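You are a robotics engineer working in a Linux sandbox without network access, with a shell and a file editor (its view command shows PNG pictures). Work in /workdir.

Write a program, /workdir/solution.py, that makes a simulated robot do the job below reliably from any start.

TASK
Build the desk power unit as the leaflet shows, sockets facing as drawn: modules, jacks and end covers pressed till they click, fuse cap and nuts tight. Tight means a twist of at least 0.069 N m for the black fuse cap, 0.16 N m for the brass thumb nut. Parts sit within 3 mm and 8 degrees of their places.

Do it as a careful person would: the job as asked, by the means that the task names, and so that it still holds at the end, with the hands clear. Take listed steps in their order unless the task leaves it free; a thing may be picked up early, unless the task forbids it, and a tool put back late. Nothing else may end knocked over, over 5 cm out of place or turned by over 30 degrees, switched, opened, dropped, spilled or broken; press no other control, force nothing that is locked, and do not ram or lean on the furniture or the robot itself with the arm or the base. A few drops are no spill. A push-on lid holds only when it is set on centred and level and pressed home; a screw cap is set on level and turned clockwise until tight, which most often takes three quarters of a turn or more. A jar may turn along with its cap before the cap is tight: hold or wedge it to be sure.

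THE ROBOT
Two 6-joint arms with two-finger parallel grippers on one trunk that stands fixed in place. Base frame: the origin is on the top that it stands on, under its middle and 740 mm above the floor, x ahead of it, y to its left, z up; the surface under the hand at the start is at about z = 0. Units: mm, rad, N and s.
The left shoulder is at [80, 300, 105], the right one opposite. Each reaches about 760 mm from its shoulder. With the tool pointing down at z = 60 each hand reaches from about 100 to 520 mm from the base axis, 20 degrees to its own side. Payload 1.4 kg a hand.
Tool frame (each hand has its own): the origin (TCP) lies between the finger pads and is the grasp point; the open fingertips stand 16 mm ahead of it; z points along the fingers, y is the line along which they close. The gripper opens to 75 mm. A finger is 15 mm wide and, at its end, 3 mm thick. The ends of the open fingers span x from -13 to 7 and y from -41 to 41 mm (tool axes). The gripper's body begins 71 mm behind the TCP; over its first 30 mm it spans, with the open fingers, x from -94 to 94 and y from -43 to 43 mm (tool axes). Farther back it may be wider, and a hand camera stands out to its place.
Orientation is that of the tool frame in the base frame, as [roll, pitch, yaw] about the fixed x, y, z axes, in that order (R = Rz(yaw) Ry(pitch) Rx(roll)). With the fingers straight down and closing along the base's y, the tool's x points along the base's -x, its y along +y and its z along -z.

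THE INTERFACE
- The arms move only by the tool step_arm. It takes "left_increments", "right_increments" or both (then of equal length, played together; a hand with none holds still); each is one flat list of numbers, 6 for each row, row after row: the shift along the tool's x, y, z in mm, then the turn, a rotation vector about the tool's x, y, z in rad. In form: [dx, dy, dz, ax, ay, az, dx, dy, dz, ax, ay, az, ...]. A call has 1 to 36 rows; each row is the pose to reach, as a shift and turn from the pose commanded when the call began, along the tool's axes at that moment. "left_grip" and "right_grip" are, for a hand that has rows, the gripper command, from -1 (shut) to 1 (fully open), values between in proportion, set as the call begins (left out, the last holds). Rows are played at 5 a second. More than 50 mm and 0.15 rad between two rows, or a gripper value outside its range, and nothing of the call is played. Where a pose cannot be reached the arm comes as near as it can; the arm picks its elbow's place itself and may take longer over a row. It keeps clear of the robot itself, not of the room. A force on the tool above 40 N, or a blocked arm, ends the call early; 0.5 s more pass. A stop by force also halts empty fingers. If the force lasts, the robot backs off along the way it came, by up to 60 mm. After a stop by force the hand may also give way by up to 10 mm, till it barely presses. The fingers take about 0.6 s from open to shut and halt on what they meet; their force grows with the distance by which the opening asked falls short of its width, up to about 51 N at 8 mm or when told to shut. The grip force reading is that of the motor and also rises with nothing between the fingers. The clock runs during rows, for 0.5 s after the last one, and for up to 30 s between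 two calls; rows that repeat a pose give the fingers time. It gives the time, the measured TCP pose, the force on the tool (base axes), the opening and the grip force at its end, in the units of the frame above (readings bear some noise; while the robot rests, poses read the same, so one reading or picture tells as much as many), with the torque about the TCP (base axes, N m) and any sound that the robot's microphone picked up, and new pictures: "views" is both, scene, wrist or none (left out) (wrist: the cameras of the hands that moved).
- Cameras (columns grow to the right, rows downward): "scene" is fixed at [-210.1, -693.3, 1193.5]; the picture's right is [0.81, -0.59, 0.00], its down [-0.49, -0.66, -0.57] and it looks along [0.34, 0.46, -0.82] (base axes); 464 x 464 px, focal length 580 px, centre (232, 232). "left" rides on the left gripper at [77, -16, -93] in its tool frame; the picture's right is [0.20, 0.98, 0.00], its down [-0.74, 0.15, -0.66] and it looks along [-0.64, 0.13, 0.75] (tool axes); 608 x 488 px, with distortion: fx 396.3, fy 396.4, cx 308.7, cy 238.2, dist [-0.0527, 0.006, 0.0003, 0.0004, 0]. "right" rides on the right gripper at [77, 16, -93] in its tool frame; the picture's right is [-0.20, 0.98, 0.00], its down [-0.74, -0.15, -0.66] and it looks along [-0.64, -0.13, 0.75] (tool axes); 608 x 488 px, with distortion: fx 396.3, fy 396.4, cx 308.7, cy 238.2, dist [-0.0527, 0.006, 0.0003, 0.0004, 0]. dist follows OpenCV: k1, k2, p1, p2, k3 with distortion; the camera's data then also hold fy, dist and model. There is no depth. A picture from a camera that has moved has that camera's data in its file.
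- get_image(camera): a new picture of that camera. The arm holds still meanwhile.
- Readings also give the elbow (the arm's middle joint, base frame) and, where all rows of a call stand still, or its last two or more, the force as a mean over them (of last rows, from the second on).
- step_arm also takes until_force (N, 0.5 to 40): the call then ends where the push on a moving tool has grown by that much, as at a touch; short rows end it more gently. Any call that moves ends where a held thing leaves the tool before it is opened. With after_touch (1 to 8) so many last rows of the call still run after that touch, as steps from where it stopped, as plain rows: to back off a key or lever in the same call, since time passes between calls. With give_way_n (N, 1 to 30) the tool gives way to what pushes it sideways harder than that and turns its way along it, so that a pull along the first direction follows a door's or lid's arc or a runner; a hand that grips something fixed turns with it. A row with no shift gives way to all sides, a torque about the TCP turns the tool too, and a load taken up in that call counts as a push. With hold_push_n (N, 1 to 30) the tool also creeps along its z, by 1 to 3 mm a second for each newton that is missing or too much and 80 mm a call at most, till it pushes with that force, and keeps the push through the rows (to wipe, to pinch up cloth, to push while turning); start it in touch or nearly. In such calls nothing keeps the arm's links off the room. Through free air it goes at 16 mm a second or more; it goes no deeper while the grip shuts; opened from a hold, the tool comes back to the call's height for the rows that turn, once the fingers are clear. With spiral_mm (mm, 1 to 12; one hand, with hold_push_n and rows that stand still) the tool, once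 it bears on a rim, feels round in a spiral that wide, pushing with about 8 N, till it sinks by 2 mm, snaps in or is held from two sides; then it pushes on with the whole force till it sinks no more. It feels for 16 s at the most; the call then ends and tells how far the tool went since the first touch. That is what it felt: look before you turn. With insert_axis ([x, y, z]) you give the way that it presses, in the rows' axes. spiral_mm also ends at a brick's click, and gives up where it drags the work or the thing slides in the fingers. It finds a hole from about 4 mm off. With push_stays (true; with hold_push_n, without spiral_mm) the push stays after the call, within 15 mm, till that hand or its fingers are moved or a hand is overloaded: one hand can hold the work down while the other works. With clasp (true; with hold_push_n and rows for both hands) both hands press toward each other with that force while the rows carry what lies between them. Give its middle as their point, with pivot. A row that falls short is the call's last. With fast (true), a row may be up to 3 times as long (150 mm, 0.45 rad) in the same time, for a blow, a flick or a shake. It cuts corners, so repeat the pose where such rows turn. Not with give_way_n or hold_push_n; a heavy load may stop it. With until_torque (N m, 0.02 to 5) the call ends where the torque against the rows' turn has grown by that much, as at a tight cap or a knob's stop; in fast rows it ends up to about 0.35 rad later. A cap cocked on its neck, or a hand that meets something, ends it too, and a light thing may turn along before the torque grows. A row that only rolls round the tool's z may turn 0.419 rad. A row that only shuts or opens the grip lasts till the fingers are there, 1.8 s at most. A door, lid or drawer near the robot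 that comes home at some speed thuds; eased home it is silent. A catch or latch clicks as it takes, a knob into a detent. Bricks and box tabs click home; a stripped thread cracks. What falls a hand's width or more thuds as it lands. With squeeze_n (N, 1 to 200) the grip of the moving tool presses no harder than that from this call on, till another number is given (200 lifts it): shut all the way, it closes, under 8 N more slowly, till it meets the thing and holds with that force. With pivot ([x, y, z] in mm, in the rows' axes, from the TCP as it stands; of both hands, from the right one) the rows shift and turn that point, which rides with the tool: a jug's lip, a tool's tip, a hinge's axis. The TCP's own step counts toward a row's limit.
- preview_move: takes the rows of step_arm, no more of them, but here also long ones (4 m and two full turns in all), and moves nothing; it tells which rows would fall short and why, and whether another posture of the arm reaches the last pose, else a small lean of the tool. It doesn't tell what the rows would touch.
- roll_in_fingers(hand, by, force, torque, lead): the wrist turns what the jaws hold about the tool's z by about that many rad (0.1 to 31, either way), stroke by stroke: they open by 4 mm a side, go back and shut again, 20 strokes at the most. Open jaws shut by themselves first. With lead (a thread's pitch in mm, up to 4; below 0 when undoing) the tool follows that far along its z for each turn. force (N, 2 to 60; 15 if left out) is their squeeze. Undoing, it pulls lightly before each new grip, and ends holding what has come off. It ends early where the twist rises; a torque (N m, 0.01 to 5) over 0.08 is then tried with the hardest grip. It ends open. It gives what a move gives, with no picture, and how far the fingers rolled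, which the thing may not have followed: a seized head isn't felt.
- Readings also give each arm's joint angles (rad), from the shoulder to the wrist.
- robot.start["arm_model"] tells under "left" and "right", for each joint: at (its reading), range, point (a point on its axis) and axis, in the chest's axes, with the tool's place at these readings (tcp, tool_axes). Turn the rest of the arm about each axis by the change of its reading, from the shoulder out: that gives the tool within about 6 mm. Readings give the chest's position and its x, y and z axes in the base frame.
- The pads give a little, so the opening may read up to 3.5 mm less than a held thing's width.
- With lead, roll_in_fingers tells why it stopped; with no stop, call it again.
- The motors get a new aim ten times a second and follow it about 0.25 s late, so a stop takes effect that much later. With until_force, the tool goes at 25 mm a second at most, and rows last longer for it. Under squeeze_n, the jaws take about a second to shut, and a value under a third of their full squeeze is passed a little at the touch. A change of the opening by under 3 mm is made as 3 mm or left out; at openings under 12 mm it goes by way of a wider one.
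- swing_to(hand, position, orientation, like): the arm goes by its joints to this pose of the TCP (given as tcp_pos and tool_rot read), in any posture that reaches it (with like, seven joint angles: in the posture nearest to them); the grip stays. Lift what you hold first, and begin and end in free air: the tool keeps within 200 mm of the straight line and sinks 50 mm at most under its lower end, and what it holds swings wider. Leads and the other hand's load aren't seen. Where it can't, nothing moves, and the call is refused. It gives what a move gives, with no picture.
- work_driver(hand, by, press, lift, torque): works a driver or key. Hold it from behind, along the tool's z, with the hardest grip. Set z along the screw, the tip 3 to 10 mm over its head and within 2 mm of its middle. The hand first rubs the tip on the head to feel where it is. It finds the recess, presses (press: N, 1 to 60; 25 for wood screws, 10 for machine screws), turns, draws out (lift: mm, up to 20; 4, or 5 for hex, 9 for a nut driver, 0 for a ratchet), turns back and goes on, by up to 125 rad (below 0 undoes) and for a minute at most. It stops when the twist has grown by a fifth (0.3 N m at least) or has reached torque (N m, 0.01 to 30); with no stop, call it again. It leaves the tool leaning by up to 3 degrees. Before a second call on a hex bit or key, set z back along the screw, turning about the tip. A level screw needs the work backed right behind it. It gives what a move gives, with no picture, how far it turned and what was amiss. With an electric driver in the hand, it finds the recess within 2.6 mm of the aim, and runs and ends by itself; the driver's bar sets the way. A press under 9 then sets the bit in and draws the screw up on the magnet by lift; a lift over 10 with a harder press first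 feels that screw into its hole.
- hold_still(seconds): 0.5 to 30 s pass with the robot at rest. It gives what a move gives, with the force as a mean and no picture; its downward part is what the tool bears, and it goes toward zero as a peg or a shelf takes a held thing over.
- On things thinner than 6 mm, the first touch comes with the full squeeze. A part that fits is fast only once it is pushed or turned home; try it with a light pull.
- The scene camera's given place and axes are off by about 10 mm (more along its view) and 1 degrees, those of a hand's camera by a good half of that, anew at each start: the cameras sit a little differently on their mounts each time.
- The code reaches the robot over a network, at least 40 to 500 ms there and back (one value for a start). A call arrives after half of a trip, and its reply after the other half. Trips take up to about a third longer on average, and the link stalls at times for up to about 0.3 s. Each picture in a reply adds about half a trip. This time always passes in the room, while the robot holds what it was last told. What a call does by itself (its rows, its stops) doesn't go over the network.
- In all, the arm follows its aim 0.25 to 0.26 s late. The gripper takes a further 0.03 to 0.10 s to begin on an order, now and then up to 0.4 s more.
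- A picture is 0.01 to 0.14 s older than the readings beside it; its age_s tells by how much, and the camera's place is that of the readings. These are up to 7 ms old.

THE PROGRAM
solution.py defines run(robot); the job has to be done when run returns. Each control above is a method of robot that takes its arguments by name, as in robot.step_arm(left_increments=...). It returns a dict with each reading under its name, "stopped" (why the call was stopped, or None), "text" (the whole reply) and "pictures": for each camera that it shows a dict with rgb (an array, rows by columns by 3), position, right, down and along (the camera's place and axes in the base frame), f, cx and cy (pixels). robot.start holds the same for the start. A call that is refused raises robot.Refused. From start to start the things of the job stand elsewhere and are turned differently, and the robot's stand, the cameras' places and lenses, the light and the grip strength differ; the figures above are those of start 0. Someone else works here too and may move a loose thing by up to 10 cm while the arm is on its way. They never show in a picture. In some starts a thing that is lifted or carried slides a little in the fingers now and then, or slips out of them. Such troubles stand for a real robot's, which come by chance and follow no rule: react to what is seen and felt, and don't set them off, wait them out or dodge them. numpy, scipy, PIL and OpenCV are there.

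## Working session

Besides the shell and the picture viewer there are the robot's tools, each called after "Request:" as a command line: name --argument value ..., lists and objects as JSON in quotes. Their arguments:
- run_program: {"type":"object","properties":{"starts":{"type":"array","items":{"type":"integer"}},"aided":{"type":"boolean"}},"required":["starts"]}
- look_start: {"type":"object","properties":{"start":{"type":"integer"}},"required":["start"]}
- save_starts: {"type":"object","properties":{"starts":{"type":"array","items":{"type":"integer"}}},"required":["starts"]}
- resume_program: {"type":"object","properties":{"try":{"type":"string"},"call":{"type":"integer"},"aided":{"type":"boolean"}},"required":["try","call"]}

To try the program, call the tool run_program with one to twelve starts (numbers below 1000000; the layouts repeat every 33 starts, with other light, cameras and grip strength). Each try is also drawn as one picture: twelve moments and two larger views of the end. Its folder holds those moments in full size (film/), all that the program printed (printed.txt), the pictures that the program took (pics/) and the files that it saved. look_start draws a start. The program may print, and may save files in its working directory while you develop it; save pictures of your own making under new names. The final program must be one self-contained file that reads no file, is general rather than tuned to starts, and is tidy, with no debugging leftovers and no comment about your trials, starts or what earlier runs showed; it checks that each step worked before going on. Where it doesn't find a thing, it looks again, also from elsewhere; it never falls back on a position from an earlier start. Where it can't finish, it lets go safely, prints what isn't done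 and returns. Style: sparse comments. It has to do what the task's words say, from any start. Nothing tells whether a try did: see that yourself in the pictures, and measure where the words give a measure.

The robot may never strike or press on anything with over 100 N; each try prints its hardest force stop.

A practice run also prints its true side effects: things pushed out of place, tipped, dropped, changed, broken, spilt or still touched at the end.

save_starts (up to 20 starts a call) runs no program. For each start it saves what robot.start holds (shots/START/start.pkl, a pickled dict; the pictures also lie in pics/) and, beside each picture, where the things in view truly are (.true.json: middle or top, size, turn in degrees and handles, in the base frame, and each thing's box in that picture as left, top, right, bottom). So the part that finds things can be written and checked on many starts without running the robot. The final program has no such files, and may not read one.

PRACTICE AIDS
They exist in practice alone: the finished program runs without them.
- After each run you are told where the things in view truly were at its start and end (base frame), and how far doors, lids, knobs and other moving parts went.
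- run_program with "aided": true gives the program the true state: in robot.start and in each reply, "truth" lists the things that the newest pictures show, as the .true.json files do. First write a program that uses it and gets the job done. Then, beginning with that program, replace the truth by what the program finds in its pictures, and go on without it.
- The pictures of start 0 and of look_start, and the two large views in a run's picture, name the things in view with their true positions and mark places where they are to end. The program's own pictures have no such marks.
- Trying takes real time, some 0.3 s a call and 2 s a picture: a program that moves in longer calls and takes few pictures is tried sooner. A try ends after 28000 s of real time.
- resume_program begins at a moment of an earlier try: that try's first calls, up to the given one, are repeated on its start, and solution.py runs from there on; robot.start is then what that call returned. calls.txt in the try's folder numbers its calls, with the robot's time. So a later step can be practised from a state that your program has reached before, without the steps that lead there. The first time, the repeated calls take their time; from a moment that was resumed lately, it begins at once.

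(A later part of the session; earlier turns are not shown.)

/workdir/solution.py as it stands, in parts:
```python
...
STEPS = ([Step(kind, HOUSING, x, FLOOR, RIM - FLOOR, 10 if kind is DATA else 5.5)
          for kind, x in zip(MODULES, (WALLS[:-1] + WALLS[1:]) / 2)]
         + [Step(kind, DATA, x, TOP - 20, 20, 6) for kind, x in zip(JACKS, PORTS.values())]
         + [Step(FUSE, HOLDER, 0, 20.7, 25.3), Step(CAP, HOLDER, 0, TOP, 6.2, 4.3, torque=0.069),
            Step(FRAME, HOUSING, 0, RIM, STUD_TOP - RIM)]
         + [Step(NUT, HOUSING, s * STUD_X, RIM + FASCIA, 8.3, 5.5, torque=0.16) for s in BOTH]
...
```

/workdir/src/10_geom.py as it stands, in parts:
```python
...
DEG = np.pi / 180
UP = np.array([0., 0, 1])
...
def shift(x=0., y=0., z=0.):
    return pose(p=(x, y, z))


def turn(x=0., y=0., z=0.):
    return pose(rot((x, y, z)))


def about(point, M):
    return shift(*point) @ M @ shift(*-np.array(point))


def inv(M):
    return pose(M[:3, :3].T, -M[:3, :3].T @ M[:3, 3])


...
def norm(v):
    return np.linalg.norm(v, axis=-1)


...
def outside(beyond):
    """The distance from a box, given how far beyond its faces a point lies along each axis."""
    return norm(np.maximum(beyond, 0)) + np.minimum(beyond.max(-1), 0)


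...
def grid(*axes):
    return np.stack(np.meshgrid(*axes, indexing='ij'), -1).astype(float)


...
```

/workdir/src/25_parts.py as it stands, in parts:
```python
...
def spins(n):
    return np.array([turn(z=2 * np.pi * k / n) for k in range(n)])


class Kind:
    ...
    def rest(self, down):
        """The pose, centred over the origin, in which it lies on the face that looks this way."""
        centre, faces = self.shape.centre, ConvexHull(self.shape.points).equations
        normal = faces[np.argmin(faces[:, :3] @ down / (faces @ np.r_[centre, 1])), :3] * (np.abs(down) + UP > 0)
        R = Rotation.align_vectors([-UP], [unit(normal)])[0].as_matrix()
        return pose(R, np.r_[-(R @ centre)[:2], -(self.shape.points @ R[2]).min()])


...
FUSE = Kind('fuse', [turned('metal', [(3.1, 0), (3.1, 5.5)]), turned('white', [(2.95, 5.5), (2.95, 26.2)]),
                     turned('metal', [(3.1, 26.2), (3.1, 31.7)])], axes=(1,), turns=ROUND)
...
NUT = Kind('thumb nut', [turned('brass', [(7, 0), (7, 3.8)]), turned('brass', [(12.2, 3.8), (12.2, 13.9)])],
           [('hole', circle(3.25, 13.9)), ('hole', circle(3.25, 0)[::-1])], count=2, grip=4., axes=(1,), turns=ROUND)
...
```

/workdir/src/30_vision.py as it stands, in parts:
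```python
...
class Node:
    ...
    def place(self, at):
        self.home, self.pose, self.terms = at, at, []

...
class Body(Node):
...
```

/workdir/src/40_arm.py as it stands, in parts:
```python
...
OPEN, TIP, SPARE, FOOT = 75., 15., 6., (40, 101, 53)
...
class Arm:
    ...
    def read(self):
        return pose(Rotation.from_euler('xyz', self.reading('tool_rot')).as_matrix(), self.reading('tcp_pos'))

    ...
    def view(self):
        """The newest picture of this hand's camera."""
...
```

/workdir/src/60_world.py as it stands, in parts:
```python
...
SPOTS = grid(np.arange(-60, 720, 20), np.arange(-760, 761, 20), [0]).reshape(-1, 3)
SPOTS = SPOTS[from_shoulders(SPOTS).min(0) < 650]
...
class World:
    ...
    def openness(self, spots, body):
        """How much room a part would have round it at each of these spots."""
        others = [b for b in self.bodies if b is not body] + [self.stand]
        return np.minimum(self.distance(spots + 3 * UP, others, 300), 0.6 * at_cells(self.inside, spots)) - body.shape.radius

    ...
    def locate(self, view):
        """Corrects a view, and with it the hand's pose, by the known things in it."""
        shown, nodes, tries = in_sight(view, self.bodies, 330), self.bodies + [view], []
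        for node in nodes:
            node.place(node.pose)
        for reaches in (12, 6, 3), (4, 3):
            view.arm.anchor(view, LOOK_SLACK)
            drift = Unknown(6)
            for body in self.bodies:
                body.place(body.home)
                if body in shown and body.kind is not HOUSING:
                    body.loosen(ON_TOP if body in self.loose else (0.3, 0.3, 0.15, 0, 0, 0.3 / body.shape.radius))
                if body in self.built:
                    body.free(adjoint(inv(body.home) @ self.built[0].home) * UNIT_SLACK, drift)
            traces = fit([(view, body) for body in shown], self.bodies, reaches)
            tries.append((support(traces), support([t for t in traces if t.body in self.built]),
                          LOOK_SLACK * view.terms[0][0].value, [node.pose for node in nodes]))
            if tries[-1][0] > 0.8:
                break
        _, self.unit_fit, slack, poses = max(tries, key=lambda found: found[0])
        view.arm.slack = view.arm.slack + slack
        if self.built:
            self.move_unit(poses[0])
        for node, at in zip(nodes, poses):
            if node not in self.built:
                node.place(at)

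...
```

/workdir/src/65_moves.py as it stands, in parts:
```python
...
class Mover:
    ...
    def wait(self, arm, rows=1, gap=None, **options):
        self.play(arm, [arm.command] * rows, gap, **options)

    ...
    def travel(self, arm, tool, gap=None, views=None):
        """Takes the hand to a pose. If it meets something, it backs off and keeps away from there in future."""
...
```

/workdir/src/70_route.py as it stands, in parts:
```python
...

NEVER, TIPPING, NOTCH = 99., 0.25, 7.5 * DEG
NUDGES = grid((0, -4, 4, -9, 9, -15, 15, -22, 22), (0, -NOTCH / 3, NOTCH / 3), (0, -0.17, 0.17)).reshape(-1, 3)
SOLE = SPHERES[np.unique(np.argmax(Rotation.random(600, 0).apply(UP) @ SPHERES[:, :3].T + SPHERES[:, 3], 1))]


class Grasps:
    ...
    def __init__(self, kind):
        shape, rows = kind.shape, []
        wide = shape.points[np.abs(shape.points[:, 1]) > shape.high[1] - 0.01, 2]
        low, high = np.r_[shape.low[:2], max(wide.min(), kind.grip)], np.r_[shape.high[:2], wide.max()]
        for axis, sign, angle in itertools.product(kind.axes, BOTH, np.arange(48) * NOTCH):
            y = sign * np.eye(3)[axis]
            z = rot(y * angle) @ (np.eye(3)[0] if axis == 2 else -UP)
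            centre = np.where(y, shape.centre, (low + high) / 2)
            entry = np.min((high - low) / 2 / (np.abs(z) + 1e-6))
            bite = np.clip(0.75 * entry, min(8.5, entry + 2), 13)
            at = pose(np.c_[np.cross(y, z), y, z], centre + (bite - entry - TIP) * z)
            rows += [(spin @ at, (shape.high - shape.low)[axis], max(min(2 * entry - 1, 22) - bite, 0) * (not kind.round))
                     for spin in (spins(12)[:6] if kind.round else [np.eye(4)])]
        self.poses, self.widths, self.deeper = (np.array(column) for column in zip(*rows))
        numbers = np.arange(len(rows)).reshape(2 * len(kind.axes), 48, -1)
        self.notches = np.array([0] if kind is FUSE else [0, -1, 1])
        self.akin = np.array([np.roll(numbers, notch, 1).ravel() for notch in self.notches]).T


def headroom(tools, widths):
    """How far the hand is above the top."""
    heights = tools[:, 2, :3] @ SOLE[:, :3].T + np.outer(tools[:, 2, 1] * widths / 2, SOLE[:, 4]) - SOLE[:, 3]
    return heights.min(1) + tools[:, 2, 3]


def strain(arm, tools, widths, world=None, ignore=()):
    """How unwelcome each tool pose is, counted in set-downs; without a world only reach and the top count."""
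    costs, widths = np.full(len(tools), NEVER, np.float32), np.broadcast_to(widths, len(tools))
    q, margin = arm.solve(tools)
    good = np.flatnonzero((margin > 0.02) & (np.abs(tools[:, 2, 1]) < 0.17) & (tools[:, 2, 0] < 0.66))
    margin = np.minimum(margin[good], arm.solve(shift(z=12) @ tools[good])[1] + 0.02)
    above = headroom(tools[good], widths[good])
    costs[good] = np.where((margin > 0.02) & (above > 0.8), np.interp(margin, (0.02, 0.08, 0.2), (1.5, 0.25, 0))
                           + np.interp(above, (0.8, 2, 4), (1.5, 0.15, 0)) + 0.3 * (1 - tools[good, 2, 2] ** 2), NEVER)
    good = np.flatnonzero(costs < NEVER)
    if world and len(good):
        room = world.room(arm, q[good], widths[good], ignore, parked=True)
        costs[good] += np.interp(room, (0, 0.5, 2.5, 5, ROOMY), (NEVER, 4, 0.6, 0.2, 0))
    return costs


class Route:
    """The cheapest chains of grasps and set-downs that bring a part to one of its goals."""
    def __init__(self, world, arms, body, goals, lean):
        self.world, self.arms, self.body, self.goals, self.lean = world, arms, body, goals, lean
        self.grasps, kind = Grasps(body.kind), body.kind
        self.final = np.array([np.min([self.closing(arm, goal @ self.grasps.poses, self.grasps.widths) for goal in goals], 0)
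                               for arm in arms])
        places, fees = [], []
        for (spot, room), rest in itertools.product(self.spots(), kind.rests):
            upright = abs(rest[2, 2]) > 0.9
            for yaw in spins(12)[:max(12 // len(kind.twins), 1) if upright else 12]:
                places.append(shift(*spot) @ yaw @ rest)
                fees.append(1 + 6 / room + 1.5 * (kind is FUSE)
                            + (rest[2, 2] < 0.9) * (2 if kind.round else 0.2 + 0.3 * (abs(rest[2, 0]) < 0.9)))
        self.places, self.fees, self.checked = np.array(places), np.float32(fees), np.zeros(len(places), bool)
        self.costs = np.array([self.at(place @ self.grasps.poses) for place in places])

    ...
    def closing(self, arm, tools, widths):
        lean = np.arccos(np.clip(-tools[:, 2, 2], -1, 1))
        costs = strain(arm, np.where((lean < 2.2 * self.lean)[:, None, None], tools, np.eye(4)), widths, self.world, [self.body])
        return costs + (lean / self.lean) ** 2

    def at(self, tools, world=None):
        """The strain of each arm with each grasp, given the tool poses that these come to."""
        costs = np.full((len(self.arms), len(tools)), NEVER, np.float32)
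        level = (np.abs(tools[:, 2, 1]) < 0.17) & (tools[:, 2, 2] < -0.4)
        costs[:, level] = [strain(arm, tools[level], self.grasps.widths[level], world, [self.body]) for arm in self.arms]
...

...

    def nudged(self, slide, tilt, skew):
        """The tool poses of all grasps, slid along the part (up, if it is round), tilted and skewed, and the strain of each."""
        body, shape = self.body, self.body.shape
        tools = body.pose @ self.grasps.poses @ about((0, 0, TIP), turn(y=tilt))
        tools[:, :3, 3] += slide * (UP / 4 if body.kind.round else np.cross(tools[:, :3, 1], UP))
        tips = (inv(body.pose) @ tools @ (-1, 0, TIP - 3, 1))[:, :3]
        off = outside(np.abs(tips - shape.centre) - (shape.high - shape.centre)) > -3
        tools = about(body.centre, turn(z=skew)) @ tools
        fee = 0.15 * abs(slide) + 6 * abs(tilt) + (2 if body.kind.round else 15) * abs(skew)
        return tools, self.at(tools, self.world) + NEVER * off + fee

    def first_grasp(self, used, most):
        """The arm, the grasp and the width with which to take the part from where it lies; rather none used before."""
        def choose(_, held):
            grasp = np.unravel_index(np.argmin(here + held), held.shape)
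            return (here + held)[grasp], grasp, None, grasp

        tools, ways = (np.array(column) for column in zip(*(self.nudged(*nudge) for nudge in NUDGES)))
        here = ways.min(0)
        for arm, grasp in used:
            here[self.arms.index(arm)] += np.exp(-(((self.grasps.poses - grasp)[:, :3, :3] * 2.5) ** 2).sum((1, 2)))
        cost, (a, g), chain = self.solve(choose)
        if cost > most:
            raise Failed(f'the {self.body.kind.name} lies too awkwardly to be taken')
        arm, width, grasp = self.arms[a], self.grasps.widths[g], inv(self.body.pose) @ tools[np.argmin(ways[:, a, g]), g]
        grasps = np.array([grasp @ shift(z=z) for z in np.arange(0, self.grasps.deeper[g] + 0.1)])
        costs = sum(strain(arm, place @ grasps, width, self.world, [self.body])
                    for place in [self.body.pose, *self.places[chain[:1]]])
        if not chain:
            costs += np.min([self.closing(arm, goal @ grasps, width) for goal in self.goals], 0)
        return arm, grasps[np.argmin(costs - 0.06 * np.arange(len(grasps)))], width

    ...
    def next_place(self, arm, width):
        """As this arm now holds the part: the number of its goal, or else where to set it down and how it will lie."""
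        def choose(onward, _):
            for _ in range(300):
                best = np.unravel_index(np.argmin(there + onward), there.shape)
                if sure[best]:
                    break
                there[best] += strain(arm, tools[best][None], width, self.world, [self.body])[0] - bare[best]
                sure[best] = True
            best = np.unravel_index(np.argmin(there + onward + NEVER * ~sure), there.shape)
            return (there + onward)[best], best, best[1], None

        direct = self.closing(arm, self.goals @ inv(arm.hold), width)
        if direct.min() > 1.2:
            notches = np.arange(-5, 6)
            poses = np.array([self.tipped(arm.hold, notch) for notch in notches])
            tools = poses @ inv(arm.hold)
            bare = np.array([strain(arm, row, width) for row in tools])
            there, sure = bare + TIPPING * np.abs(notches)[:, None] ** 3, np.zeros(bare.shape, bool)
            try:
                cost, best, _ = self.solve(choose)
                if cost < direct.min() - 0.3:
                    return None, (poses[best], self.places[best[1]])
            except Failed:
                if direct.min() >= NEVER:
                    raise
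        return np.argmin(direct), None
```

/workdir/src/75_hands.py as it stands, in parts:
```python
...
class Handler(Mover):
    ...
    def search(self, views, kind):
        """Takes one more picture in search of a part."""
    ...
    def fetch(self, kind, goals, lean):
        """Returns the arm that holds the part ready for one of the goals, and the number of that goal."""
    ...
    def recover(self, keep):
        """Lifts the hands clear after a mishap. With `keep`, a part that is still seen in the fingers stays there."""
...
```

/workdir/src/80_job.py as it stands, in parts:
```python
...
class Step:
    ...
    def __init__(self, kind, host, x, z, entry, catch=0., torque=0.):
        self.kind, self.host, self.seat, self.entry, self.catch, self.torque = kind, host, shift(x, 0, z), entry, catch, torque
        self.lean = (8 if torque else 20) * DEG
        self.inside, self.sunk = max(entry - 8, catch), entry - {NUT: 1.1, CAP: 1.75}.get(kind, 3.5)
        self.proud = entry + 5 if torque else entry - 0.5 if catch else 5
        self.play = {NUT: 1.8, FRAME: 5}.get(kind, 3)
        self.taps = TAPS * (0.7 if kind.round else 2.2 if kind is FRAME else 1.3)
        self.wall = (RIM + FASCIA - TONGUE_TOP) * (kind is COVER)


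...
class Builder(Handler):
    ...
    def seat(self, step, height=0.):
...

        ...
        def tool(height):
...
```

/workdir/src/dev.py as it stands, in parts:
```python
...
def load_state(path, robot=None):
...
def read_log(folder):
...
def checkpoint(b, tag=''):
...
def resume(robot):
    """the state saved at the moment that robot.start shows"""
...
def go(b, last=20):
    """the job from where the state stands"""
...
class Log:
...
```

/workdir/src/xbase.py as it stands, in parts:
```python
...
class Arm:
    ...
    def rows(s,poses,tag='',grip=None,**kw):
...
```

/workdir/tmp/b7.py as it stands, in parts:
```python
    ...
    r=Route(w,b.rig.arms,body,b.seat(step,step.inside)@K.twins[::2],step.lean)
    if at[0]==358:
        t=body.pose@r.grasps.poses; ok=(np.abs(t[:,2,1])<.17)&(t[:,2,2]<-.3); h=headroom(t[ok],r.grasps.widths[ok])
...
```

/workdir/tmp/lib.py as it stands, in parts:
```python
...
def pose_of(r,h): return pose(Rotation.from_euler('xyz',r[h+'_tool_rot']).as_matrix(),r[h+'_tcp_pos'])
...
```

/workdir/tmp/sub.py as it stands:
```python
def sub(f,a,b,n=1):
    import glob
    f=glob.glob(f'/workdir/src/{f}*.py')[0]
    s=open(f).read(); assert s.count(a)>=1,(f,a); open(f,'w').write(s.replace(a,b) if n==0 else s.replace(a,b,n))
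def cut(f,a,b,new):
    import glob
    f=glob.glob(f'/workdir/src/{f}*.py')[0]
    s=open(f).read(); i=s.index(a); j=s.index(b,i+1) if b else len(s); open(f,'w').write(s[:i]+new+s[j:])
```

```bash
cd /workdir/tmp && cat > b8.py <<'E'
from lib import *
b=load_state(sorted(glob.glob('/workdir/runs/032_start289/ck_7*'))[0]); w=b.world
step=STEPS[17]; K=NUT
body=Body(K,shift(358,422)@K.rests[2]); w.loose.append(body); print(K.rests[2].round(2))
r=Route(w,b.rig.arms,body,b.seat(step,step.inside)@K.twins[::2],step.lean)
for s in (0,4,9,15,22):
    t,c=r.nudged(s,0,0); ok=c[0]<NEVER
    print(s,sorted(set((np.arcsin(t[ok,2,0])/DEG).round().astype(int).tolist())))
held=r.final
for _ in range(6):
    onward=(r.costs+held).min((1,2))+r.fees
    held=np.minimum(r.final,((r.costs+onward[:,None,None]).min(0)[:,r.grasps.akin]+TIPPING*np.abs(r.grasps.notches)).min(2))
    a=(np.arccos(-r.grasps.poses[:,2,2].clip(-1,1))/DEG).round()
    print({int(x):round(float(held[:,a==x].min())) for x in np.unique(a) if held[:,a==x].min()<90})
E
python3 b8.py
```

```text
[[-1.   0.   0.  -0. ]
 [ 0.   1.  -0.  -0. ]
 [-0.   0.  -1.  13.9]
 [ 0.   0.   0.   1. ]]
0 [-15, -8, 0, 7]
4 [-23, -15, -8, 0, 7]
9 [-45, -38, -30, -23, -15, -8, 0, 7]
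15 [-45, -38, -30, -23, -15, -8, 0, 7]
22 []
{0: 0, 8: 1, 15: 1, 23: 1, 30: 1, 37: 2, 38: 1, 45: 1, 53: 2}
{0: 0, 8: 1, 15: 1, 23: 1, 30: 1, 37: 2, 38: 1, 45: 1, 52: 5, 53: 2, 60: 5, 68: 5, 75: 5, 82: 5, 83: 5, 90: 5, 97: 5, 98: 5, 105: 5, 112: 5, 113: 5, 120: 5, 127: 5, 128: 5, 135: 5, 143: 5}
{0: 0, 8: 1, 15: 1, 23: 1, 30: 1, 37: 2, 38: 1, 45: 1, 52: 5, 53: 2, 60: 5, 68: 5, 75: 5, 82: 5, 83: 5, 90: 5, 97: 5, 98: 5, 105: 5, 112: 5, 113: 5, 120: 5, 127: 5, 128: 5, 135: 5, 143: 5}
{0: 0, 8: 1, 15: 1, 23: 1, 30: 1, 37: 2, 38: 1, 45: 1, 52: 5, 53: 2, 60: 5, 68: 5, 75: 5, 82: 5, 83: 5, 90: 5, 97: 5, 98: 5, 105: 5, 112: 5, 113: 5, 120: 5, 127: 5, 128: 5, 135: 5, 143: 5}
{0: 0, 8: 1, 15: 1, 23: 1, 30: 1, 37: 2, 38: 1, 45: 1, 52: 5, 53: 2, 60: 5, 68: 5, 75: 5, 82: 5, 83: 5, 90: 5, 97: 5, 98: 5, 105: 5, 112: 5, 113: 5, 120: 5, 127: 5, 128: 5, 135: 5, 143: 5}
{0: 0, 8: 1, 15: 1, 23: 1, 30: 1, 37: 2, 38: 1, 45: 1, 52: 5, 53: 2, 60: 5, 68: 5, 75: 5, 82: 5, 83: 5, 90: 5, 97: 5, 98: 5, 105: 5, 112: 5, 113: 5, 120: 5, 127: 5, 128: 5, 135: 5, 143: 5}
```

```bash
cd /workdir/tmp && cat > e5.py <<'E'
from sub import *
cut('70',"NUDGES = ","SOLE =","""NUDGES = grid((0, -4, 4, -9, 9, -15, 15, -22, 22), (0, -NOTCH / 3, NOTCH / 3), (0, -0.17, 0.17)).reshape(-1, 3)
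ROUND_NUDGES = grid((0, 1.3, 2.6, 4), (0, -NOTCH / 3, NOTCH / 3), np.arange(24) * 15 * DEG).reshape(-1, 3)
""")
cut('70',"            rows += [(spin @ at","        self.poses, self.widths","""            rows.append((at, (shape.high - shape.low)[axis], max(min(2 * entry - 1, 22) - bite, 0) * (not kind.round)))
""")
sub('70',".reshape(2 * len(kind.axes), 48, -1)",".reshape(-1, 48)")
sub('70',"""            upright = abs(rest[2, 2]) > 0.9
            for yaw in spins(12)[:max(12 // len(kind.twins), 1) if upright else 12]:
""","""            alike = len(kind.twins) if abs(rest[2, 2]) > 0.9 and not kind.round else 1
            for yaw in spins(12)[:12 // alike]:
""")
cut('70',"    def nudged(","    def first_grasp",'''    def nudged(self, slide, tilt, skew):
        """The tool poses of all grasps, slid, tilted and skewed, and the strain of each. On round parts they slide up."""
        body, shape = self.body, self.body.shape
        grasps, half = self.grasps.poses @ about((0, 0, TIP), turn(y=tilt)), shape.high - shape.centre
        if body.kind.round:
            tools, fee = shift(z=slide) @ body.pose @ turn(z=skew) @ grasps, 0.6 * slide
        else:
            tools, fee = body.pose @ grasps, 0.15 * abs(slide) + 15 * abs(skew)
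            tools[:, :3, 3] += slide * np.cross(tools[:, :3, 1], UP)
            tools = about(body.centre, turn(z=skew)) @ tools
        pads = [(-1, 0, TIP - 3, 1)] + [(-8, 0, TIP - 1, 1), (5, 0, TIP - 1, 1)] * (body.kind is FUSE)
        depth = -np.min([outside(np.abs((inv(body.pose) @ tools @ pad)[:, :3] - shape.centre) - half) for pad in pads], 0)
        return tools, self.at(tools, self.world) + NEVER * (depth < min(half.min() / 2, 3)) + fee + 6 * abs(tilt)

''')
cut('70',"        tools, ways = (np.array","        cost, (a, g), chain","""        nudges = ROUND_NUDGES if self.body.kind.round else NUDGES
        tools, ways = (np.array(column) for column in zip(*(self.nudged(*nudge) for nudge in nudges)))
        for arm, grasp in used:
            ways[:, self.arms.index(arm)] += np.exp(-6 * ((tools - self.body.pose @ grasp)[..., :3, :3] ** 2).sum((2, 3)))
        here = ways.min(0)
""")
sub('70',"""        direct = self.closing(arm, self.goals""","""        if self.body.kind.round:
            holds = arm.hold @ turn(z=np.arctan2(-arm.hold[1, 0], arm.hold[1, 1])) @ spins(2)
            arm.hold = holds[np.argmin(holds[:, 2, :3] @ self.body.kind.rests[1][2, :3])]
        direct = self.closing(arm, self.goals""")
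sub('70'," & (tools[:, 2, 0] < 0.66))"," & (tools[:, 2, 0] < 0.87))")
E
python3 e5.py; grep -n "ROUND\b" ../src/2*.py | head -2; sed -i 's/^    if at\[0\]==358:/    if 0:/' b7.py; time python3 b7.py
```

```text
../src/25_parts.py:16:        self.grip, self.axes, self.round = grip, axes, turns == ROUND
../src/25_parts.py:34:ROUND, TOP, BOTH = 24, 39.9, (-1, 1)
 take thumb nut at [358. 422.   7.] up 1.0 left tilt 0 w 25 cost 0.6 via []
 take thumb nut at [ 200. -100.    7.] up 1.0 right tilt 0 w 25 cost 0.0 via []
 take thumb nut at [358. 422.  12.] up 0.0 left tilt -25 w 25 cost 5.7 via [[194.0, 503.0], [200.0, 500.0]]
 take thumb nut at [ 200. -100.   12.] up 0.0 right tilt -8 w 25 cost 4.8 via [[340.0, -247.0], [340.0, -240.0]]
 take thumb nut at [358. 422.   7.] up -1.0 left tilt -45 w 25 cost 7.7 via [[206.0, 497.0], [200.0, 500.0]]
 take thumb nut at [ 200. -100.    7.] up -1.0 right tilt -45 w 25 cost 7.6 via [[343.0, -246.0], [340.0, -240.0]]
 take fuse cap at [358. 422.  10.] up 1.0 left tilt 0 w 21 cost 0.4 via []
 take fuse cap at [ 200. -100.   10.] up 1.0 left tilt 0 w 21 cost 0.2 via []
 take fuse cap at [358. 422.  10.] up 0.0 left tilt -45 w 21 cost 5.5 via [[232.0, 565.0], [200.0, 500.0]]
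 take fuse cap at [ 200. -100.   10.] up 0.0 right tilt -8 w 21 cost 4.9 via [[395.0, -8.0], [200.0, 500.0]]
 take fuse cap at [358. 422.  10.] up -1.0 left tilt -45 w 21 cost 5.3 via [[208.0, 495.0], [200.0, 500.0]]
 take fuse cap at [ 200. -100.   10.] up -1.0 left tilt -45 w 21 cost 5.3 via [[208.0, 495.0], [200.0, 500.0]]
 take fuse at [358. 422.  16.] up 1.0 left tilt 0 w 6 cost 0.1 via []
 take fuse at [ 200. -100.   16.] up 1.0 left tilt 0 w 6 cost 0.1 via []
0.0 no hand can bring the fuse to its place
0.0 no hand can bring the fuse to its place
-1.0 no hand can bring the fuse to its place
-1.0 no hand can bring the fuse to its place
real	0m39.079s
user	0m38.851s
sys	0m0.078s
```

```bash
cd /workdir/tmp && python3 - <<'E'
from sub import *
sub('80',"self.lean = (8 if torque else 20) * DEG","self.lean = (8 if torque else 28 if kind is FUSE else 20) * DEG")
E
cat > b9.py <<'E'
from lib import *
import re
for run in '032_start289','032_start286','032_start303','032_start288':
    ck=re.search(r'checkpoint (\d+) step 12',open(f'/workdir/runs/{run}/trace.txt').read())[1]
    b=load_state(f'/workdir/runs/{run}/ck_{ck}.pkl'); w=b.world; step=STEPS[13]; K=FUSE; print(run,ck,b.seat(step)[:3,3])
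    for at,yaw in ((180,100),0),((200,-100),2):
        body=Body(K,shift(*at)@turn(z=yaw)@K.rests[1]); w.loose.append(body)
        r=Route(w,b.rig.arms,body,b.seat(step,step.inside)@K.twins[::2],step.lean)
        if not yaw:
            t=(np.arcsin(r.grasps.poses[:,2,0])/DEG).round()
            for f in r.final: print('  ',{int(x):round(float(f[t==x].min()),1) for x in np.unique(t) if f[t==x].min()<90 and abs(x)>35})
        try: r.first_grasp([],99)
        except Failed as e: print(e)
        w.loose.remove(body)
E
python3 b9.py
```

```text
032_start289 470 [285.33 295.04  26.7 ]
   {-60: 8.3, -53: 6.7, -45: 5.1, -38: 3.4, 37: 15.1}
   {}
no hand can bring the fuse to its place
no hand can bring the fuse to its place
032_start286 380 [282.43  93.92  26.7 ]
   {-60: 8.3, -53: 6.7, -45: 5.1, -38: 3.4, 37: 16.2}
   {-60: 8.3, -53: 6.7, -45: 5.1, -38: 3.4, 37: 15.1}
no hand can bring the fuse to its place
no hand can bring the fuse to its place
032_start303 375 [233.83 145.2   26.7 ]
   {-60: 8.3, -53: 6.7, -45: 5.1, -38: 3.4, 37: 15.1}
   {-60: 8.3, -53: 6.7, -45: 5.1, -38: 3.4}
no hand can bring the fuse to its place
no hand can bring the fuse to its place
032_start288 418 [283.38 195.85  26.7 ]
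   {-60: 8.3, -53: 6.7, -45: 5.1, -38: 3.4, 37: 15.4}
   {-60: 8.3, -53: 6.7, -45: 5.1}
no hand can bring the fuse to its place
no hand can bring the fuse to its place
```

```bash
cd /workdir/tmp && python3 - <<'E'
from sub import *
sub('70',"    above = headroom(tools[good], widths[good])\n","    above = headroom(tools[good], widths[good]) + GRAZE * (widths[good] < THIN)\n")
sub('70',"NEVER, TIPPING, NOTCH = 99., 0.25, 7.5 * DEG","NEVER, TIPPING, NOTCH, THIN, GRAZE = 99., 0.25, 7.5 * DEG, 7., 6.")
sub('70',"""        pads = [(-1, 0, TIP - 3, 1)] + [(-8, 0, TIP - 1, 1), (5, 0, TIP - 1, 1)] * (body.kind is FUSE)
        depth = -np.min([outside(np.abs((inv(body.pose) @ tools @ pad)[:, :3] - shape.centre) - half) for pad in pads], 0)
        return tools, self.at(tools, self.world) + NEVER * (depth < min(half.min() / 2, 3)) + fee + 6 * abs(tilt)
""","""        depth = -outside(np.abs((inv(body.pose) @ tools @ (-1, 0, TIP - 3, 1))[:, :3] - shape.centre) - half)
        return tools, self.at(tools, self.world) + NEVER * (depth < min(half.min() / 2, 3)) + fee + 6 * abs(tilt)
""")
E
python3 b9.py | grep -v '{'; cd ..; ls runs/032_start289/ck_7*; echo '/workdir/runs/032_start289/ck_7*.pkl' > tmp/resume.txt; echo 18 > tmp/last.txt; ./mk x8
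```

```text
032_start289 470 [285.33 295.04  26.7 ]
 take fuse at [180. 100.   3.] up 0.0 left tilt 8 w 6 cost 13.2 via [[208.0, 486.0]]
 take fuse at [ 200. -100.    3.] up 0.0 right tilt 35 w 6 cost 5.2 via [[140.0, 20.0]]
032_start286 380 [282.43  93.92  26.7 ]
 take fuse at [180. 100.   3.] up 0.0 left tilt -8 w 6 cost 13.3 via [[168.0, 114.0]]
 take fuse at [ 200. -100.    3.] up 0.0 right tilt 35 w 6 cost 5.2 via [[160.0, 100.0]]
032_start303 375 [233.83 145.2   26.7 ]
 take fuse at [180. 100.   3.] up 0.0 left tilt 8 w 6 cost 13.2 via [[300.0, 324.0]]
no hand can bring the fuse to its place
032_start288 418 [283.38 195.85  26.7 ]
 take fuse at [180. 100.   3.] up 0.0 left tilt 8 w 6 cost 13.2 via [[274.0, 432.0]]
 take fuse at [ 200. -100.    3.] up 0.0 right tilt 35 w 6 cost 5.2 via [[140.0, -60.0]]
runs/032_start289/ck_729.pkl
runs/032_start289/ck_79.pkl
```

Request:
resume_program --try "032_start289" --call 729

```text
start 289: the program ran to its end; ended at 2243 s after 87 calls; force stops 0; side effects: none; picture: runs/033_start289/film.png
truly, at the start (base frame, mm): fascia frame middle [400.0, 141.0, 9.0], turned 88.0 degrees; black switch module middle [487.0, 300.0, 11.0], turned -61.0 degrees; white socket module middle [148.0, 519.0, 20.0], turned -87.0 degrees; white socket module middle [283.0, 442.0, 20.0], turned -87.0 degrees; white socket module middle [237.0, 573.0, 20.0], turned -96.0 degrees; red socket module middle [483.0, 401.0, 20.0], turned 17.0 degrees; grey charger module middle [312.0, 675.0, 11.0], turned 145.0 degrees; black data module middle [125.0, 67.0, 20.0], turned -119.0 degrees; blue number module middle [590.0, -298.0, 11.0], turned 81.0 degrees; blue data jack middle [172.0, -228.0, 7.0], turned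 -49.0 degrees; green data jack middle [504.0, -211.0, 7.0], turned 104.0 degrees; purple data jack middle [107.0, -25.0, 7.0], turned -12.0 degrees; black fuse cap middle [170.0, -159.0, 10.0], turned 135.0 degrees; brass thumb nut middle [405.0, -129.0, 7.0], turned 46.0 degrees; black end cover middle [396.0, 458.0, 9.0], turned -32.0 degrees; brass thumb nut middle [308.0, -238.0, 7.0], turned -69.0 degrees
truly, at the end (base frame, mm): fascia frame middle [285.0, 148.0, 37.0], turned 90.0 degrees; black switch module middle [285.0, 316.0, 28.0], turned 90.0 degrees; yellow fuse module middle [285.0, 294.0, 29.0], turned 89.0 degrees; white socket module middle [285.0, 215.0, 26.0], turned -90.0 degrees; white socket module middle [285.0, 260.0, 26.0], turned -90.0 degrees; white socket module middle [285.0, 170.0, 26.0], turned -91.0 degrees; red socket module middle [285.0, 125.0, 26.0], turned -90.0 degrees; grey charger module middle [285.0, 91.0, 26.0], turned 90.0 degrees; black data module middle [286.0, 35.0, 26.0], turned -90.0 degrees; blue number module middle [286.0, -21.0, 26.0], turned -90.0 degrees; blue data jack middle [286.0, 66.0, 42.0], turned 90.0 degrees; green data jack middle [286.0, 45.0, 42.0], turned -90.0 degrees; orange data jack middle [286.0, 24.0, 42.0], turned 91.0 degrees; purple data jack middle [286.0, 3.0, 42.0], turned -87.0 degrees; black fuse cap middle [285.0, 294.0, 56.0], turned -124.0 degrees; brass thumb nut middle [285.0, 345.0, 52.0], turned 103.0 degrees
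```

```bash
cd /workdir && grep -v "look \|glide\|travel" runs/033_start289/trace.txt | cut -c1-140 | head -50
```

```text
resume /workdir/runs/032_start289/ck_729.pkl 0.4
#### STEP 17 thumb nut
  730 REVISE +thumb nut[358. 422.   7.]
 take thumb nut at [358. 422.   7.] up 1.0 left tilt 0 w 25 cost 0.5 via []
  731 inspect thumb nut False [ 0.06  0.11  0.    0.    0.   11.49] thumb nut 1.03
 take thumb nut at [358. 420.   7.] up -1.0 left tilt -45 w 25 cost 7.8 via [[206.0, 497.0], [140.0, -60.0]]
  732 inspect thumb nut True [ 0.01 -0.03  0.   -0.    0.   -1.78] thumb nut 1.07
  734 wait (5, 0) {'squeeze_n': 30} moved [ 0.3  1.  -0.5] gap 23.5 30.6 F [1.0, -0.3, 0.5]
  735 load gap -1.5 sup 0.70 moved [ 0.01 -0.24  0.37 -0.03  3.66  0.  ]
 put [206. 497.  12.] up 0.0 tipped 8 tilt 34
   [736] stopped in row 4 (left hand): the held thing left the tool; the commanded pose is now the measured one
trying again: stopped in row 4 (left hand): the held thing left the tool; the commanded pose is now the measured one
  740 REVISE +thumb nut[338. 432.   7.]
 take thumb nut at [338. 432.   7.] up 1.0 left tilt 0 w 25 cost 0.2 via []
  741 inspect thumb nut True [ 0.   -0.02  0.    0.    0.    0.28] thumb nut 1.19
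  745 wait (5, 0) {'squeeze_n': 30} moved [0.4 0.5 0.4] gap 23.2 30.3 F [-1.9, -1.6, 0.2]
  746 load gap -1.8 sup 0.81 moved [-0.45  0.56 -0.2   0.05 -0.   -0.01]
  747 load gap -1.8 sup 0.79 moved [ 0.97 -0.19  1.65 -0.09 -0.15 -0.02]
  747 sight [ 2.  -0.5 26.7] tilt [0.1 1. ]
  748 load gap -1.5 sup 0.91 moved [ 0.33 -0.02  0.16  0.11  0.05 -0.01]
  748 sight [ 0.2 -0.   8.8] tilt [-0.   0.3]
  749 load gap -1.5 sup 0.91 moved [ 0.07  0.02  0.06  0.02  0.11 -0.01]
  749 sight [ 0.9  0.4 11. ] tilt [-0.1  0.7]
  755 wait () {'views': 'wrist'} moved [0. 0. 0.] gap 23.2 29.8 F [2.8, -2.4, 6.4]
  755 load gap -1.8 sup 0.90 moved [ 0.58 -0.06  0.25 -0.11 -0.05 -0.01]
  755 sight [0.8 0.4 8. ] tilt [-0.3  0.1]
  757 twist arc 240 tq 0.10 turned -207 False M [-0.04  0.05  0.05] F [ 0.2 -2.7  6.6] lag [-1.3 -4.5 -2.   0.6  0.  -0.6]
  758 wait () {'views': 'wrist'} moved [ 0.  -0.  -0.1] gap 23.5 31.0 F [-0.3, -2.6, 5.8]
  758 load gap -1.5 sup 0.86 moved [-0.16  0.05 -0.08 -0.05  0.05  0.01]
  758 sight [-0.5  0.   5. ] tilt [2.  1.7]
  760 HEIGHT thumb nut 3.8 sup 0.87 slack [ 1.9  0.5  1.2  1.  -0.2 -0.3] unit 0.91 [284.5 148.8 -90.1]
  761 HEIGHT thumb nut 5.9 sup 0.93 slack [ 0.2 -1.4 -0.5 -1.2  0.6 -0.3] unit 0.89 [284.7 148.8 -90.1]
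  763 wait (4, 0) {'squeeze_n': 36.0} moved [ 0.4 -0.9 -0.4] gap 23.9 32.9 F [-1.9, 2.8, -0.1]
  764 twist arc 240 tq 0.10 turned -208 False M [-0.04  0.04  0.06] F [ 2.2 -3.1  3.2] lag [-1.9 -0.7  2.3  0.2 -0.  -0.7]
  765 wait (3, np.float64(36.95744987820967)) {} moved [ 0.2 -1.   0.3] gap 36.8 0.0 F [-0.8, 3.6, 0.1]
  766 HEIGHT thumb nut 5.6 sup 0.9 slack [-1.5 -2.2 -0.4 -1.4  0.6 -0.7] unit 0.88 [284.7 148.8 -90.1]
  768 wait (4, 0) {'squeeze_n': 36.0} moved [ 0.8 -0.4 -0.1] gap 23.9 34.1 F [0.2, -0.4, 0.0]
  769 twist arc 240 tq 0.10 turned -209 False M [-0.4  -0.23  0.05] F [-5.1  8.   0.5] lag [-0.2 -1.9  1.7  0.6 -0.8 -0.4]
  770 wait (3, np.float64(36.95744987820967)) {} moved [ 1.4 -2.2  0.3] gap 37.0 0.1 F [2.2, -3.7, 0.9]
  771 HEIGHT thumb nut 5.2 sup 0.95 slack [-1.5 -3.7 -1.1 -2.   0.8 -0.9] unit 0.84 [285.6 148.6 -90. ]
  773 wait (4, 0) {'squeeze_n': 36.0} moved [ 1.2 -1.1  0.9] gap 23.7 33.0 F [2.9, -2.8, 3.1]
  774 twist arc 240 tq 0.10 turned -209 False M [-0.05  0.07  0.04] F [ 1.  -2.7  2.7] lag [-2.5 -3.6  0.6  0.8 -0.8 -0.3]
  775 wait (3, np.float64(36.95744987820967)) {} moved [ 2.5 -2.1 -0.1] gap 36.6 0.1 F [-1.3, 2.8, -1.3]
  776 HEIGHT thumb nut 4.6 sup 0.92 slack [-2.1 -4.5 -1.  -2.2  0.9 -1.2] unit 0.82 [285.9 148.5 -90. ]
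  778 wait (4, 0) {'squeeze_n': 36.0} moved [ 1.1 -0.2  0. ] gap 23.9 34.3 F [0.0, -0.3, 0.2]
  779 twist arc 240 tq 0.10 turned -208 False M [-0.33 -0.16  0.05] F [-0.4 -2.3 -1. ] lag [-3.2 -4.3  0.3  1.  -0.7 -0.7]
  780 wait (3, np.float64(36.95744987820967)) {} moved [ 4.  -3.4 -0. ] gap 36.8 0.0 F [-0.4, 0.5, -0.4]
  781 HEIGHT thumb nut 4.0 sup 0.91 slack [-2.4 -5.  -0.8 -2.4  1.  -1.3] unit 0.82 [286.2 148.5 -89.9]
  783 wait (4, 0) {'squeeze_n': 36.0} moved [ 0.8 -0.4  0.8] gap 24.2 33.8 F [0.7, -0.1, 0.2]
  784 twist arc 240 tq 0.10 turned -209 False M [-0.28 -0.12  0.06] F [-1.3  0.1  0.3] lag [-2.  -4.6  0.4  0.9 -0.7 -0.4]
```

```bash
cd /workdir/tmp && cat > b10.py <<'E'
import re,glob,sys,numpy as np
rows=[];mx=[]
f=lambda s,k=0:np.array(re.findall(r'\[([^\]]*)\]',s)[k].split(),float)
for d in sorted(glob.glob('/workdir/runs/0[23]*/trace.txt')):
    if d.split('/')[-2]<'025': continue
    T=open(d).read(); L=T.split('\n')
    for i,l in enumerate(L):
        if 'twist' in l and ' False' in l:
            nxt=[x for x in L[i+1:i+5] if ' look' in x]
            if nxt: rows.append((f([x for x in L[:i] if ' look' in x][-1]),f(nxt[0]),float(l.split()[7])))
    for p in T.split('#### STEP ')[1:]:
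        if 'twist' in p: mx.append(max([np.hypot(*f(l,2)[:2]) for l in p.split('\n') if 'twist' in l]))
for name,sg in ('tool',0),('base',1),('base-',-1),('none',None):
    e=[]
    for a,b,t in rows:
        a=a.reshape(2,3); b=b.reshape(2,3)
        if sg is None: p=a*[0,0,1]
        else:
            c,s=np.cos(np.radians(t*sg)),np.sin(np.radians(t*sg)); p=a@np.array([[c,-s,0],[s,c,0],[0,0,1]]).T
        e.append(np.linalg.norm((b-p)[:,:2],axis=1))
    print(name,np.median(e,0).round(2),np.mean(e,0).round(2))
print(len(rows),np.percentile(mx,(25,50,75,90,100)))
E
python3 b10.py; grep -n "slack" ../src/[0-9]*.py ../src/dev.py lib.py | cut -c1-150
```

```text
tool [0.82 0.7 ] [1.08 0.67]
base [1.19 0.6 ] [1.24 0.63]
base- [1.18 0.6 ] [1.38 0.63]
none [0.61 0.32] [0.69 0.33]
85 [1.43700131 1.94164878 2.65491643 3.67695526 8.51469318]
../src/40_arm.py:82:        self.errors, self.slack = Unknown(21), np.zeros(6)
../src/40_arm.py:140:        rest = self.play(read)[:, 9:] @ self.errors.value[9:] + self.slack
../src/40_arm.py:179:    def anchor(self, view, slack, learn=False):
../src/40_arm.py:180:        """Sets a view where the readings say, free to give by `slack` and, to learn, with the arm's errors."""
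../src/40_arm.py:187:        view.free(carry * slack)
../src/55_find.py:178:        view.arm.slack = np.zeros(6)
../src/60_world.py:149:        _, self.unit_fit, slack, poses = max(tries, key=lambda found: found[0])
../src/60_world.py:150:        view.arm.slack = view.arm.slack + slack
../src/65_moves.py:53:        arm.slack = np.zeros(6)
../src/dev.py:118:    print(f'  {_n(arm)} look {arm.side[0]} slack', (arm.slack * [1, 1, 1, 57, 57, 57]).round(1), f'unit {self.world.unit_fit:.2f}', 
../src/dev.py:147:    print(f'  {_n(arm)} HEIGHT {body.kind.name}', np.round(r, 1), 'sup', round(body.score, 2), 'slack', (arm.slack * [1, 1, 1, 57, 5
lib.py:21:    for a in b.rig.arms: a.slack=np.zeros(6); a.command=a.read
```

```bash
cd /workdir/tmp && cat > b11.py <<'E'
from lib import *
for n,name,kw,r in read_log('/workdir/runs/033_start289'):
    if n>=762 and ('squeeze_n' in kw or 'until_torque' in kw):
        T=pose_of(r,'left'); print(n,'grip' if 'squeeze_n' in kw else ' end',T[:3,3],'y',T[:2,1].round(2),'z',T[:2,2].round(3),np.round(r['left_joint angles'],2)[[0,1,3,4,5,6]] if 'left_joint angles' in r else '')
E
python3 b11.py | head -20; grep HEIGHT ../runs/033_start289/trace.txt | tail -6
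```

```text
763 grip [288.7 -48.2  69. ] y [-0.88  0.48] z [0.04 0.01] [0.91 0.49 1.43 1.21 1.61 1.98]
764  end [284.7 -45.   70.5] y [ 0.38 -0.93] z [-0.01  0.04] [ 1.1   0.57  1.31  1.3   1.58 -1.65]
768 grip [288.3 -49.2  69.2] y [-0.87  0.49] z [0.03 0.01] [0.91 0.49 1.43 1.21 1.6  1.97]
769  end [287.7 -43.6  70.9] y [ 0.37 -0.93] z [-0.02  0.04] [ 1.09  0.58  1.29  1.32  1.57 -1.67]
773 grip [288.7 -47.6  68.9] y [-0.87  0.49] z [0.05 0.  ] [0.91 0.47 1.46 1.18 1.61 1.97]
774  end [286.7 -44.4  71.1] y [ 0.36 -0.93] z [-0.03  0.05] [ 1.09  0.59  1.27  1.34  1.57 -1.68]
778 grip [288.8 -48.   68.2] y [-0.87  0.5 ] z [0.06 0.  ] [0.91 0.47 1.46 1.18 1.62 1.96]
779  end [286.8 -44.6  70.9] y [ 0.36 -0.93] z [-0.03  0.06] [ 1.09  0.6   1.25  1.35  1.57 -1.67]
783 grip [289.1 -47.6  68.4] y [-0.87  0.49] z [0.06 0.  ] [0.91 0.47 1.46 1.18 1.62 1.96]
784  end [288.9 -44.3  70.4] y [ 0.36 -0.93] z [-0.03  0.06] [ 1.09  0.61  1.24  1.36  1.57 -1.68]
788 grip [290.6 -49.5  69.1] y [-0.88  0.48] z [0.03 0.01] [0.9  0.5  1.41 1.22 1.6  1.97]
789  end [289.6 -44.   71. ] y [ 0.37 -0.93] z [0.02 0.02] [ 1.1   0.55  1.34  1.27  1.6  -1.66]
793 grip [290.3 -48.5  66.5] y [-0.88  0.48] z [0.05 0.  ] [0.91 0.48 1.46 1.18 1.61 1.98]
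794  end [287.2 -44.4  69. ] y [ 0.37 -0.93] z [-0.01  0.04] [ 1.1   0.57  1.31  1.3   1.58 -1.67]
798 grip [291.1 -48.5  67.8] y [-0.88  0.48] z [0.03 0.01] [0.9  0.5  1.42 1.22 1.6  1.97]
799  end [287.6 -44.4  69.7] y [ 0.37 -0.93] z [0.01 0.02] [ 1.1   0.55  1.35  1.26  1.59 -1.66]
803 grip [291.1 -48.2  65.9] y [-0.88  0.47] z [0.02 0.01] [0.9  0.5  1.42 1.21 1.59 1.97]
804  end [287.7 -43.8  67.8] y [ 0.42 -0.91] z [0.01 0.01] [ 1.1   0.55  1.35  1.25  1.59 -1.61]
809 grip [289.9 -48.2  66.3] y [-0.88  0.48] z [0.04 0.01] [0.9  0.49 1.45 1.19 1.61 1.98]
810  end [290.2 -48.1  66.2] y [-0.85  0.53] z [0.03 0.01] [0.9  0.5  1.42 1.2  1.6  1.91]
  781 HEIGHT thumb nut 4.0 sup 0.91 slack [-2.4 -5.  -0.8 -2.4  1.  -1.3] unit 0.82 [286.2 148.5 -89.9]
  786 HEIGHT thumb nut 2.4 sup 0.92 slack [-1.3 -0.5  0.8 -0.7  0.  -0.2] unit 0.82 [284.5 148.7 -90. ]
  791 HEIGHT thumb nut 2.4 sup 0.92 slack [-0.7 -0.7 -0.6 -1.8  0.7 -0.5] unit 0.88 [284.6 148.8 -90.1]
  796 HEIGHT thumb nut 1.5 sup 0.89 slack [-0.5  0.1  0.2 -0.5  0.2 -0.2] unit 0.82 [284.2 148.7 -90.1]
  801 HEIGHT thumb nut 0.6 sup 0.9 slack [-0.7  0.   0.1 -0.2  0.  -0.1] unit 0.86 [284.2 148.7 -90.1]
  807 HEIGHT thumb nut 0.6 sup 0.93 slack [-0.5 -0.2 -0.6 -1.5  0.6 -0.4] unit 0.90 [284.2 148.7 -90.2]
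```

```bash
cd /workdir/tmp && python3 - <<'E'
from sub import *
sub('60',"""        for node in nodes:
            node.place(node.pose)
        for reaches in (12, 6, 3), (4, 3):""","""        for node in nodes:
            node.place(node.pose)
        view.arm.slack = view.arm.slack / 2
        for reaches in (12, 6, 3), (4, 3):""")
E
cd ..; cat > src/x10.py <<'E'


def run(robot):
    with Log():
        b = resume(robot); step = STEPS[13]
        arm, _ = b.fetch(FUSE, b.seat(step, step.inside) @ FUSE.twins[::2], step.lean)
        at = arm.tool[:3, 3]
        spot = SPOTS[np.argmax(np.minimum(b.world.openness(SPOTS, arm.held), 70) - 0.1 * norm(SPOTS - (250, -200, 0)))]
        b.travel(arm, shift(*(spot - at)[:2], 40) @ arm.tool @ turn(y=0.3))
        b.wait(arm, 5, 30); b.wait(arm, 5, 0)
        b.recover(False); checkpoint(b, 'dropped')
        go(b, 14)
E
echo '/workdir/runs/032_start286/ck_380.pkl' > tmp/resume.txt; ./mk x10
```

```text
(no output)
```

Request:
resume_program --try "032_start286" --call 380

```text
start 286: the program ran to its end; ended at 1009 s after 0 calls; force stops 0; side effects: none; picture: runs/034_start286/film.png
truly, at the start (base frame, mm): cartridge fuse middle [477.0, -304.0, 21.0], turned -124.0 degrees; fascia frame middle [389.0, -52.0, 9.0], turned -90.0 degrees; black switch module middle [182.0, 168.0, 22.0], turned -70.0 degrees; yellow fuse module middle [233.0, 320.0, 23.0], turned -54.0 degrees; white socket module middle [296.0, 395.0, 20.0], turned -86.0 degrees; white socket module middle [380.0, 218.0, 20.0], turned -69.0 degrees; white socket module middle [449.0, 252.0, 20.0], turned -88.0 degrees; red socket module middle [471.0, 34.0, 20.0], turned -41.0 degrees; grey charger module middle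 [491.0, 398.0, 11.0], turned 123.0 degrees; black data module middle [192.0, -356.0, 20.0], turned 141.0 degrees; blue number module middle [481.0, -507.0, 11.0], turned 170.0 degrees; blue data jack middle [559.0, -322.0, 7.0], turned -151.0 degrees; green data jack middle [137.0, -94.0, 7.0], turned -109.0 degrees; orange data jack middle [458.0, -141.0, 7.0], turned 71.0 degrees; purple data jack middle [329.0, -372.0, 7.0], turned -144.0 degrees; black fuse cap middle [275.0, -320.0, 10.0], turned 4.0 degrees
truly, at the end (base frame, mm): fascia frame middle [389.0, -52.0, 9.0], turned -90.0 degrees; black switch module middle [284.0, 117.0, 28.0], turned -91.0 degrees; yellow fuse module middle [284.0, 94.0, 29.0], turned -90.0 degrees; white socket module middle [284.0, 15.0, 26.0], turned -91.0 degrees; white socket module middle [284.0, 60.0, 26.0], turned -90.0 degrees; white socket module middle [284.0, -30.0, 26.0], turned -91.0 degrees; red socket module middle [284.0, -75.0, 26.0], turned -90.0 degrees; grey charger module middle [284.0, -108.0, 26.0], turned -90.0 degrees; black data module middle [284.0, -165.0, 26.0], turned -90.0 degrees; blue number module middle [284.0, -221.0, 26.0], turned -90.0 degrees; blue data jack middle [284.0, -134.0, 42.0], turned -90.0 degrees; green data jack middle [284.0, -155.0, 42.0], turned 90.0 degrees; orange data jack middle [284.0, -176.0, 42.0], turned 89.0 degrees; purple data jack middle [284.0, -197.0, 42.0], turned 89.0 degrees; black fuse cap middle [275.0, -320.0, 10.0], turned 4.0 degrees; brass thumb nut middle [467.0, -237.0, 7.0], turned -88.0 degrees
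AttributeError("'Builder' object has no attribute 'rebuffs'")
```

```bash
cd /workdir && grep -v "look \|glide\|travel" runs/034_start286/trace.txt | cut -c1-140 | uniq | head -50
```

```text
resume /workdir/runs/032_start286/ck_380.pkl 0.8
Traceback (most recent call last):
  File "solution.py", line 2463, in run
    arm, _ = b.fetch(FUSE, b.seat(step, step.inside) @ FUSE.twins[::2], step.lean)
             ~~~~~~~^^^^^^^^^^^^^^^^^^^^^^^^^^^^^^^^^^^^^^^^^^^^^^^^^^^^^^^^^^^^^^
  File "solution.py", line 1930, in fetch
    arm, grasp, width = route.first_grasp(self.used, 18 + 2 * self.rebuffs ** 2)
                                                              ^^^^^^^^^^^^
AttributeError: 'Builder' object has no attribute 'rebuffs'
```

```bash
cd /workdir && sed -i 's/step = STEPS\[13\]$/step = STEPS[13]; b.rebuffs = 0; b.used = []/' src/x10.py && ./mk x10
```

```text
(no output)
```

Request:
resume_program --try "032_start286" --call 380

```text
start 286: the program ran to its end; ended at 1243 s after 94 calls; force stops 0; side effects: none; picture: runs/035_start286/film.png
truly, at the start (base frame, mm): cartridge fuse middle [477.0, -304.0, 21.0], turned -124.0 degrees; fascia frame middle [389.0, -52.0, 9.0], turned -90.0 degrees; black switch module middle [182.0, 168.0, 22.0], turned -70.0 degrees; yellow fuse module middle [233.0, 320.0, 23.0], turned -54.0 degrees; white socket module middle [296.0, 395.0, 20.0], turned -86.0 degrees; white socket module middle [380.0, 218.0, 20.0], turned -69.0 degrees; white socket module middle [449.0, 252.0, 20.0], turned -88.0 degrees; red socket module middle [471.0, 34.0, 20.0], turned -41.0 degrees; grey charger module middle [491.0, 398.0, 11.0], turned 123.0 degrees; black data module middle [192.0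, -356.0, 20.0], turned 141.0 degrees; blue number module middle [481.0, -507.0, 11.0], turned 170.0 degrees; blue data jack middle [559.0, -322.0, 7.0], turned -151.0 degrees; green data jack middle [137.0, -94.0, 7.0], turned -109.0 degrees; orange data jack middle [458.0, -141.0, 7.0], turned 71.0 degrees; purple data jack middle [329.0, -372.0, 7.0], turned -144.0 degrees; black fuse cap middle [275.0, -320.0, 10.0], turned 4.0 degrees
truly, at the end (base frame, mm): cartridge fuse middle [259.0, -457.0, 3.0], turned 0.0 degrees; fascia frame middle [389.0, -52.0, 9.0], turned -90.0 degrees; black switch module middle [284.0, 117.0, 28.0], turned -91.0 degrees; yellow fuse module middle [284.0, 94.0, 29.0], turned -90.0 degrees; white socket module middle [284.0, 15.0, 26.0], turned -91.0 degrees; white socket module middle [284.0, 60.0, 26.0], turned -90.0 degrees; white socket module middle [284.0, -30.0, 26.0], turned -91.0 degrees; black data module middle [284.0, -165.0, 26.0], turned -90.0 degrees; blue number module middle [284.0, -221.0, 26.0], turned -90.0 degrees; green data jack middle [284.0, -155.0, 42.0], turned 90.0 degrees; orange data jack middle [284.0, -176.0, 42.0], turned 89.0 degrees; purple data jack middle [284.0, -197.0, 42.0], turned 89.0 degrees; black fuse cap middle [275.0, -320.0, 10.0], turned 4.0 degrees; black end cover middle [330.0, 343.0, 20.0], turned -88.0 degrees; black end cover middle [396.0, 473.0, 9.0], turned 176.0 degrees; drilled wooden block middle [475.0, -305.0, 8.0], turned -124.0 degrees
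```

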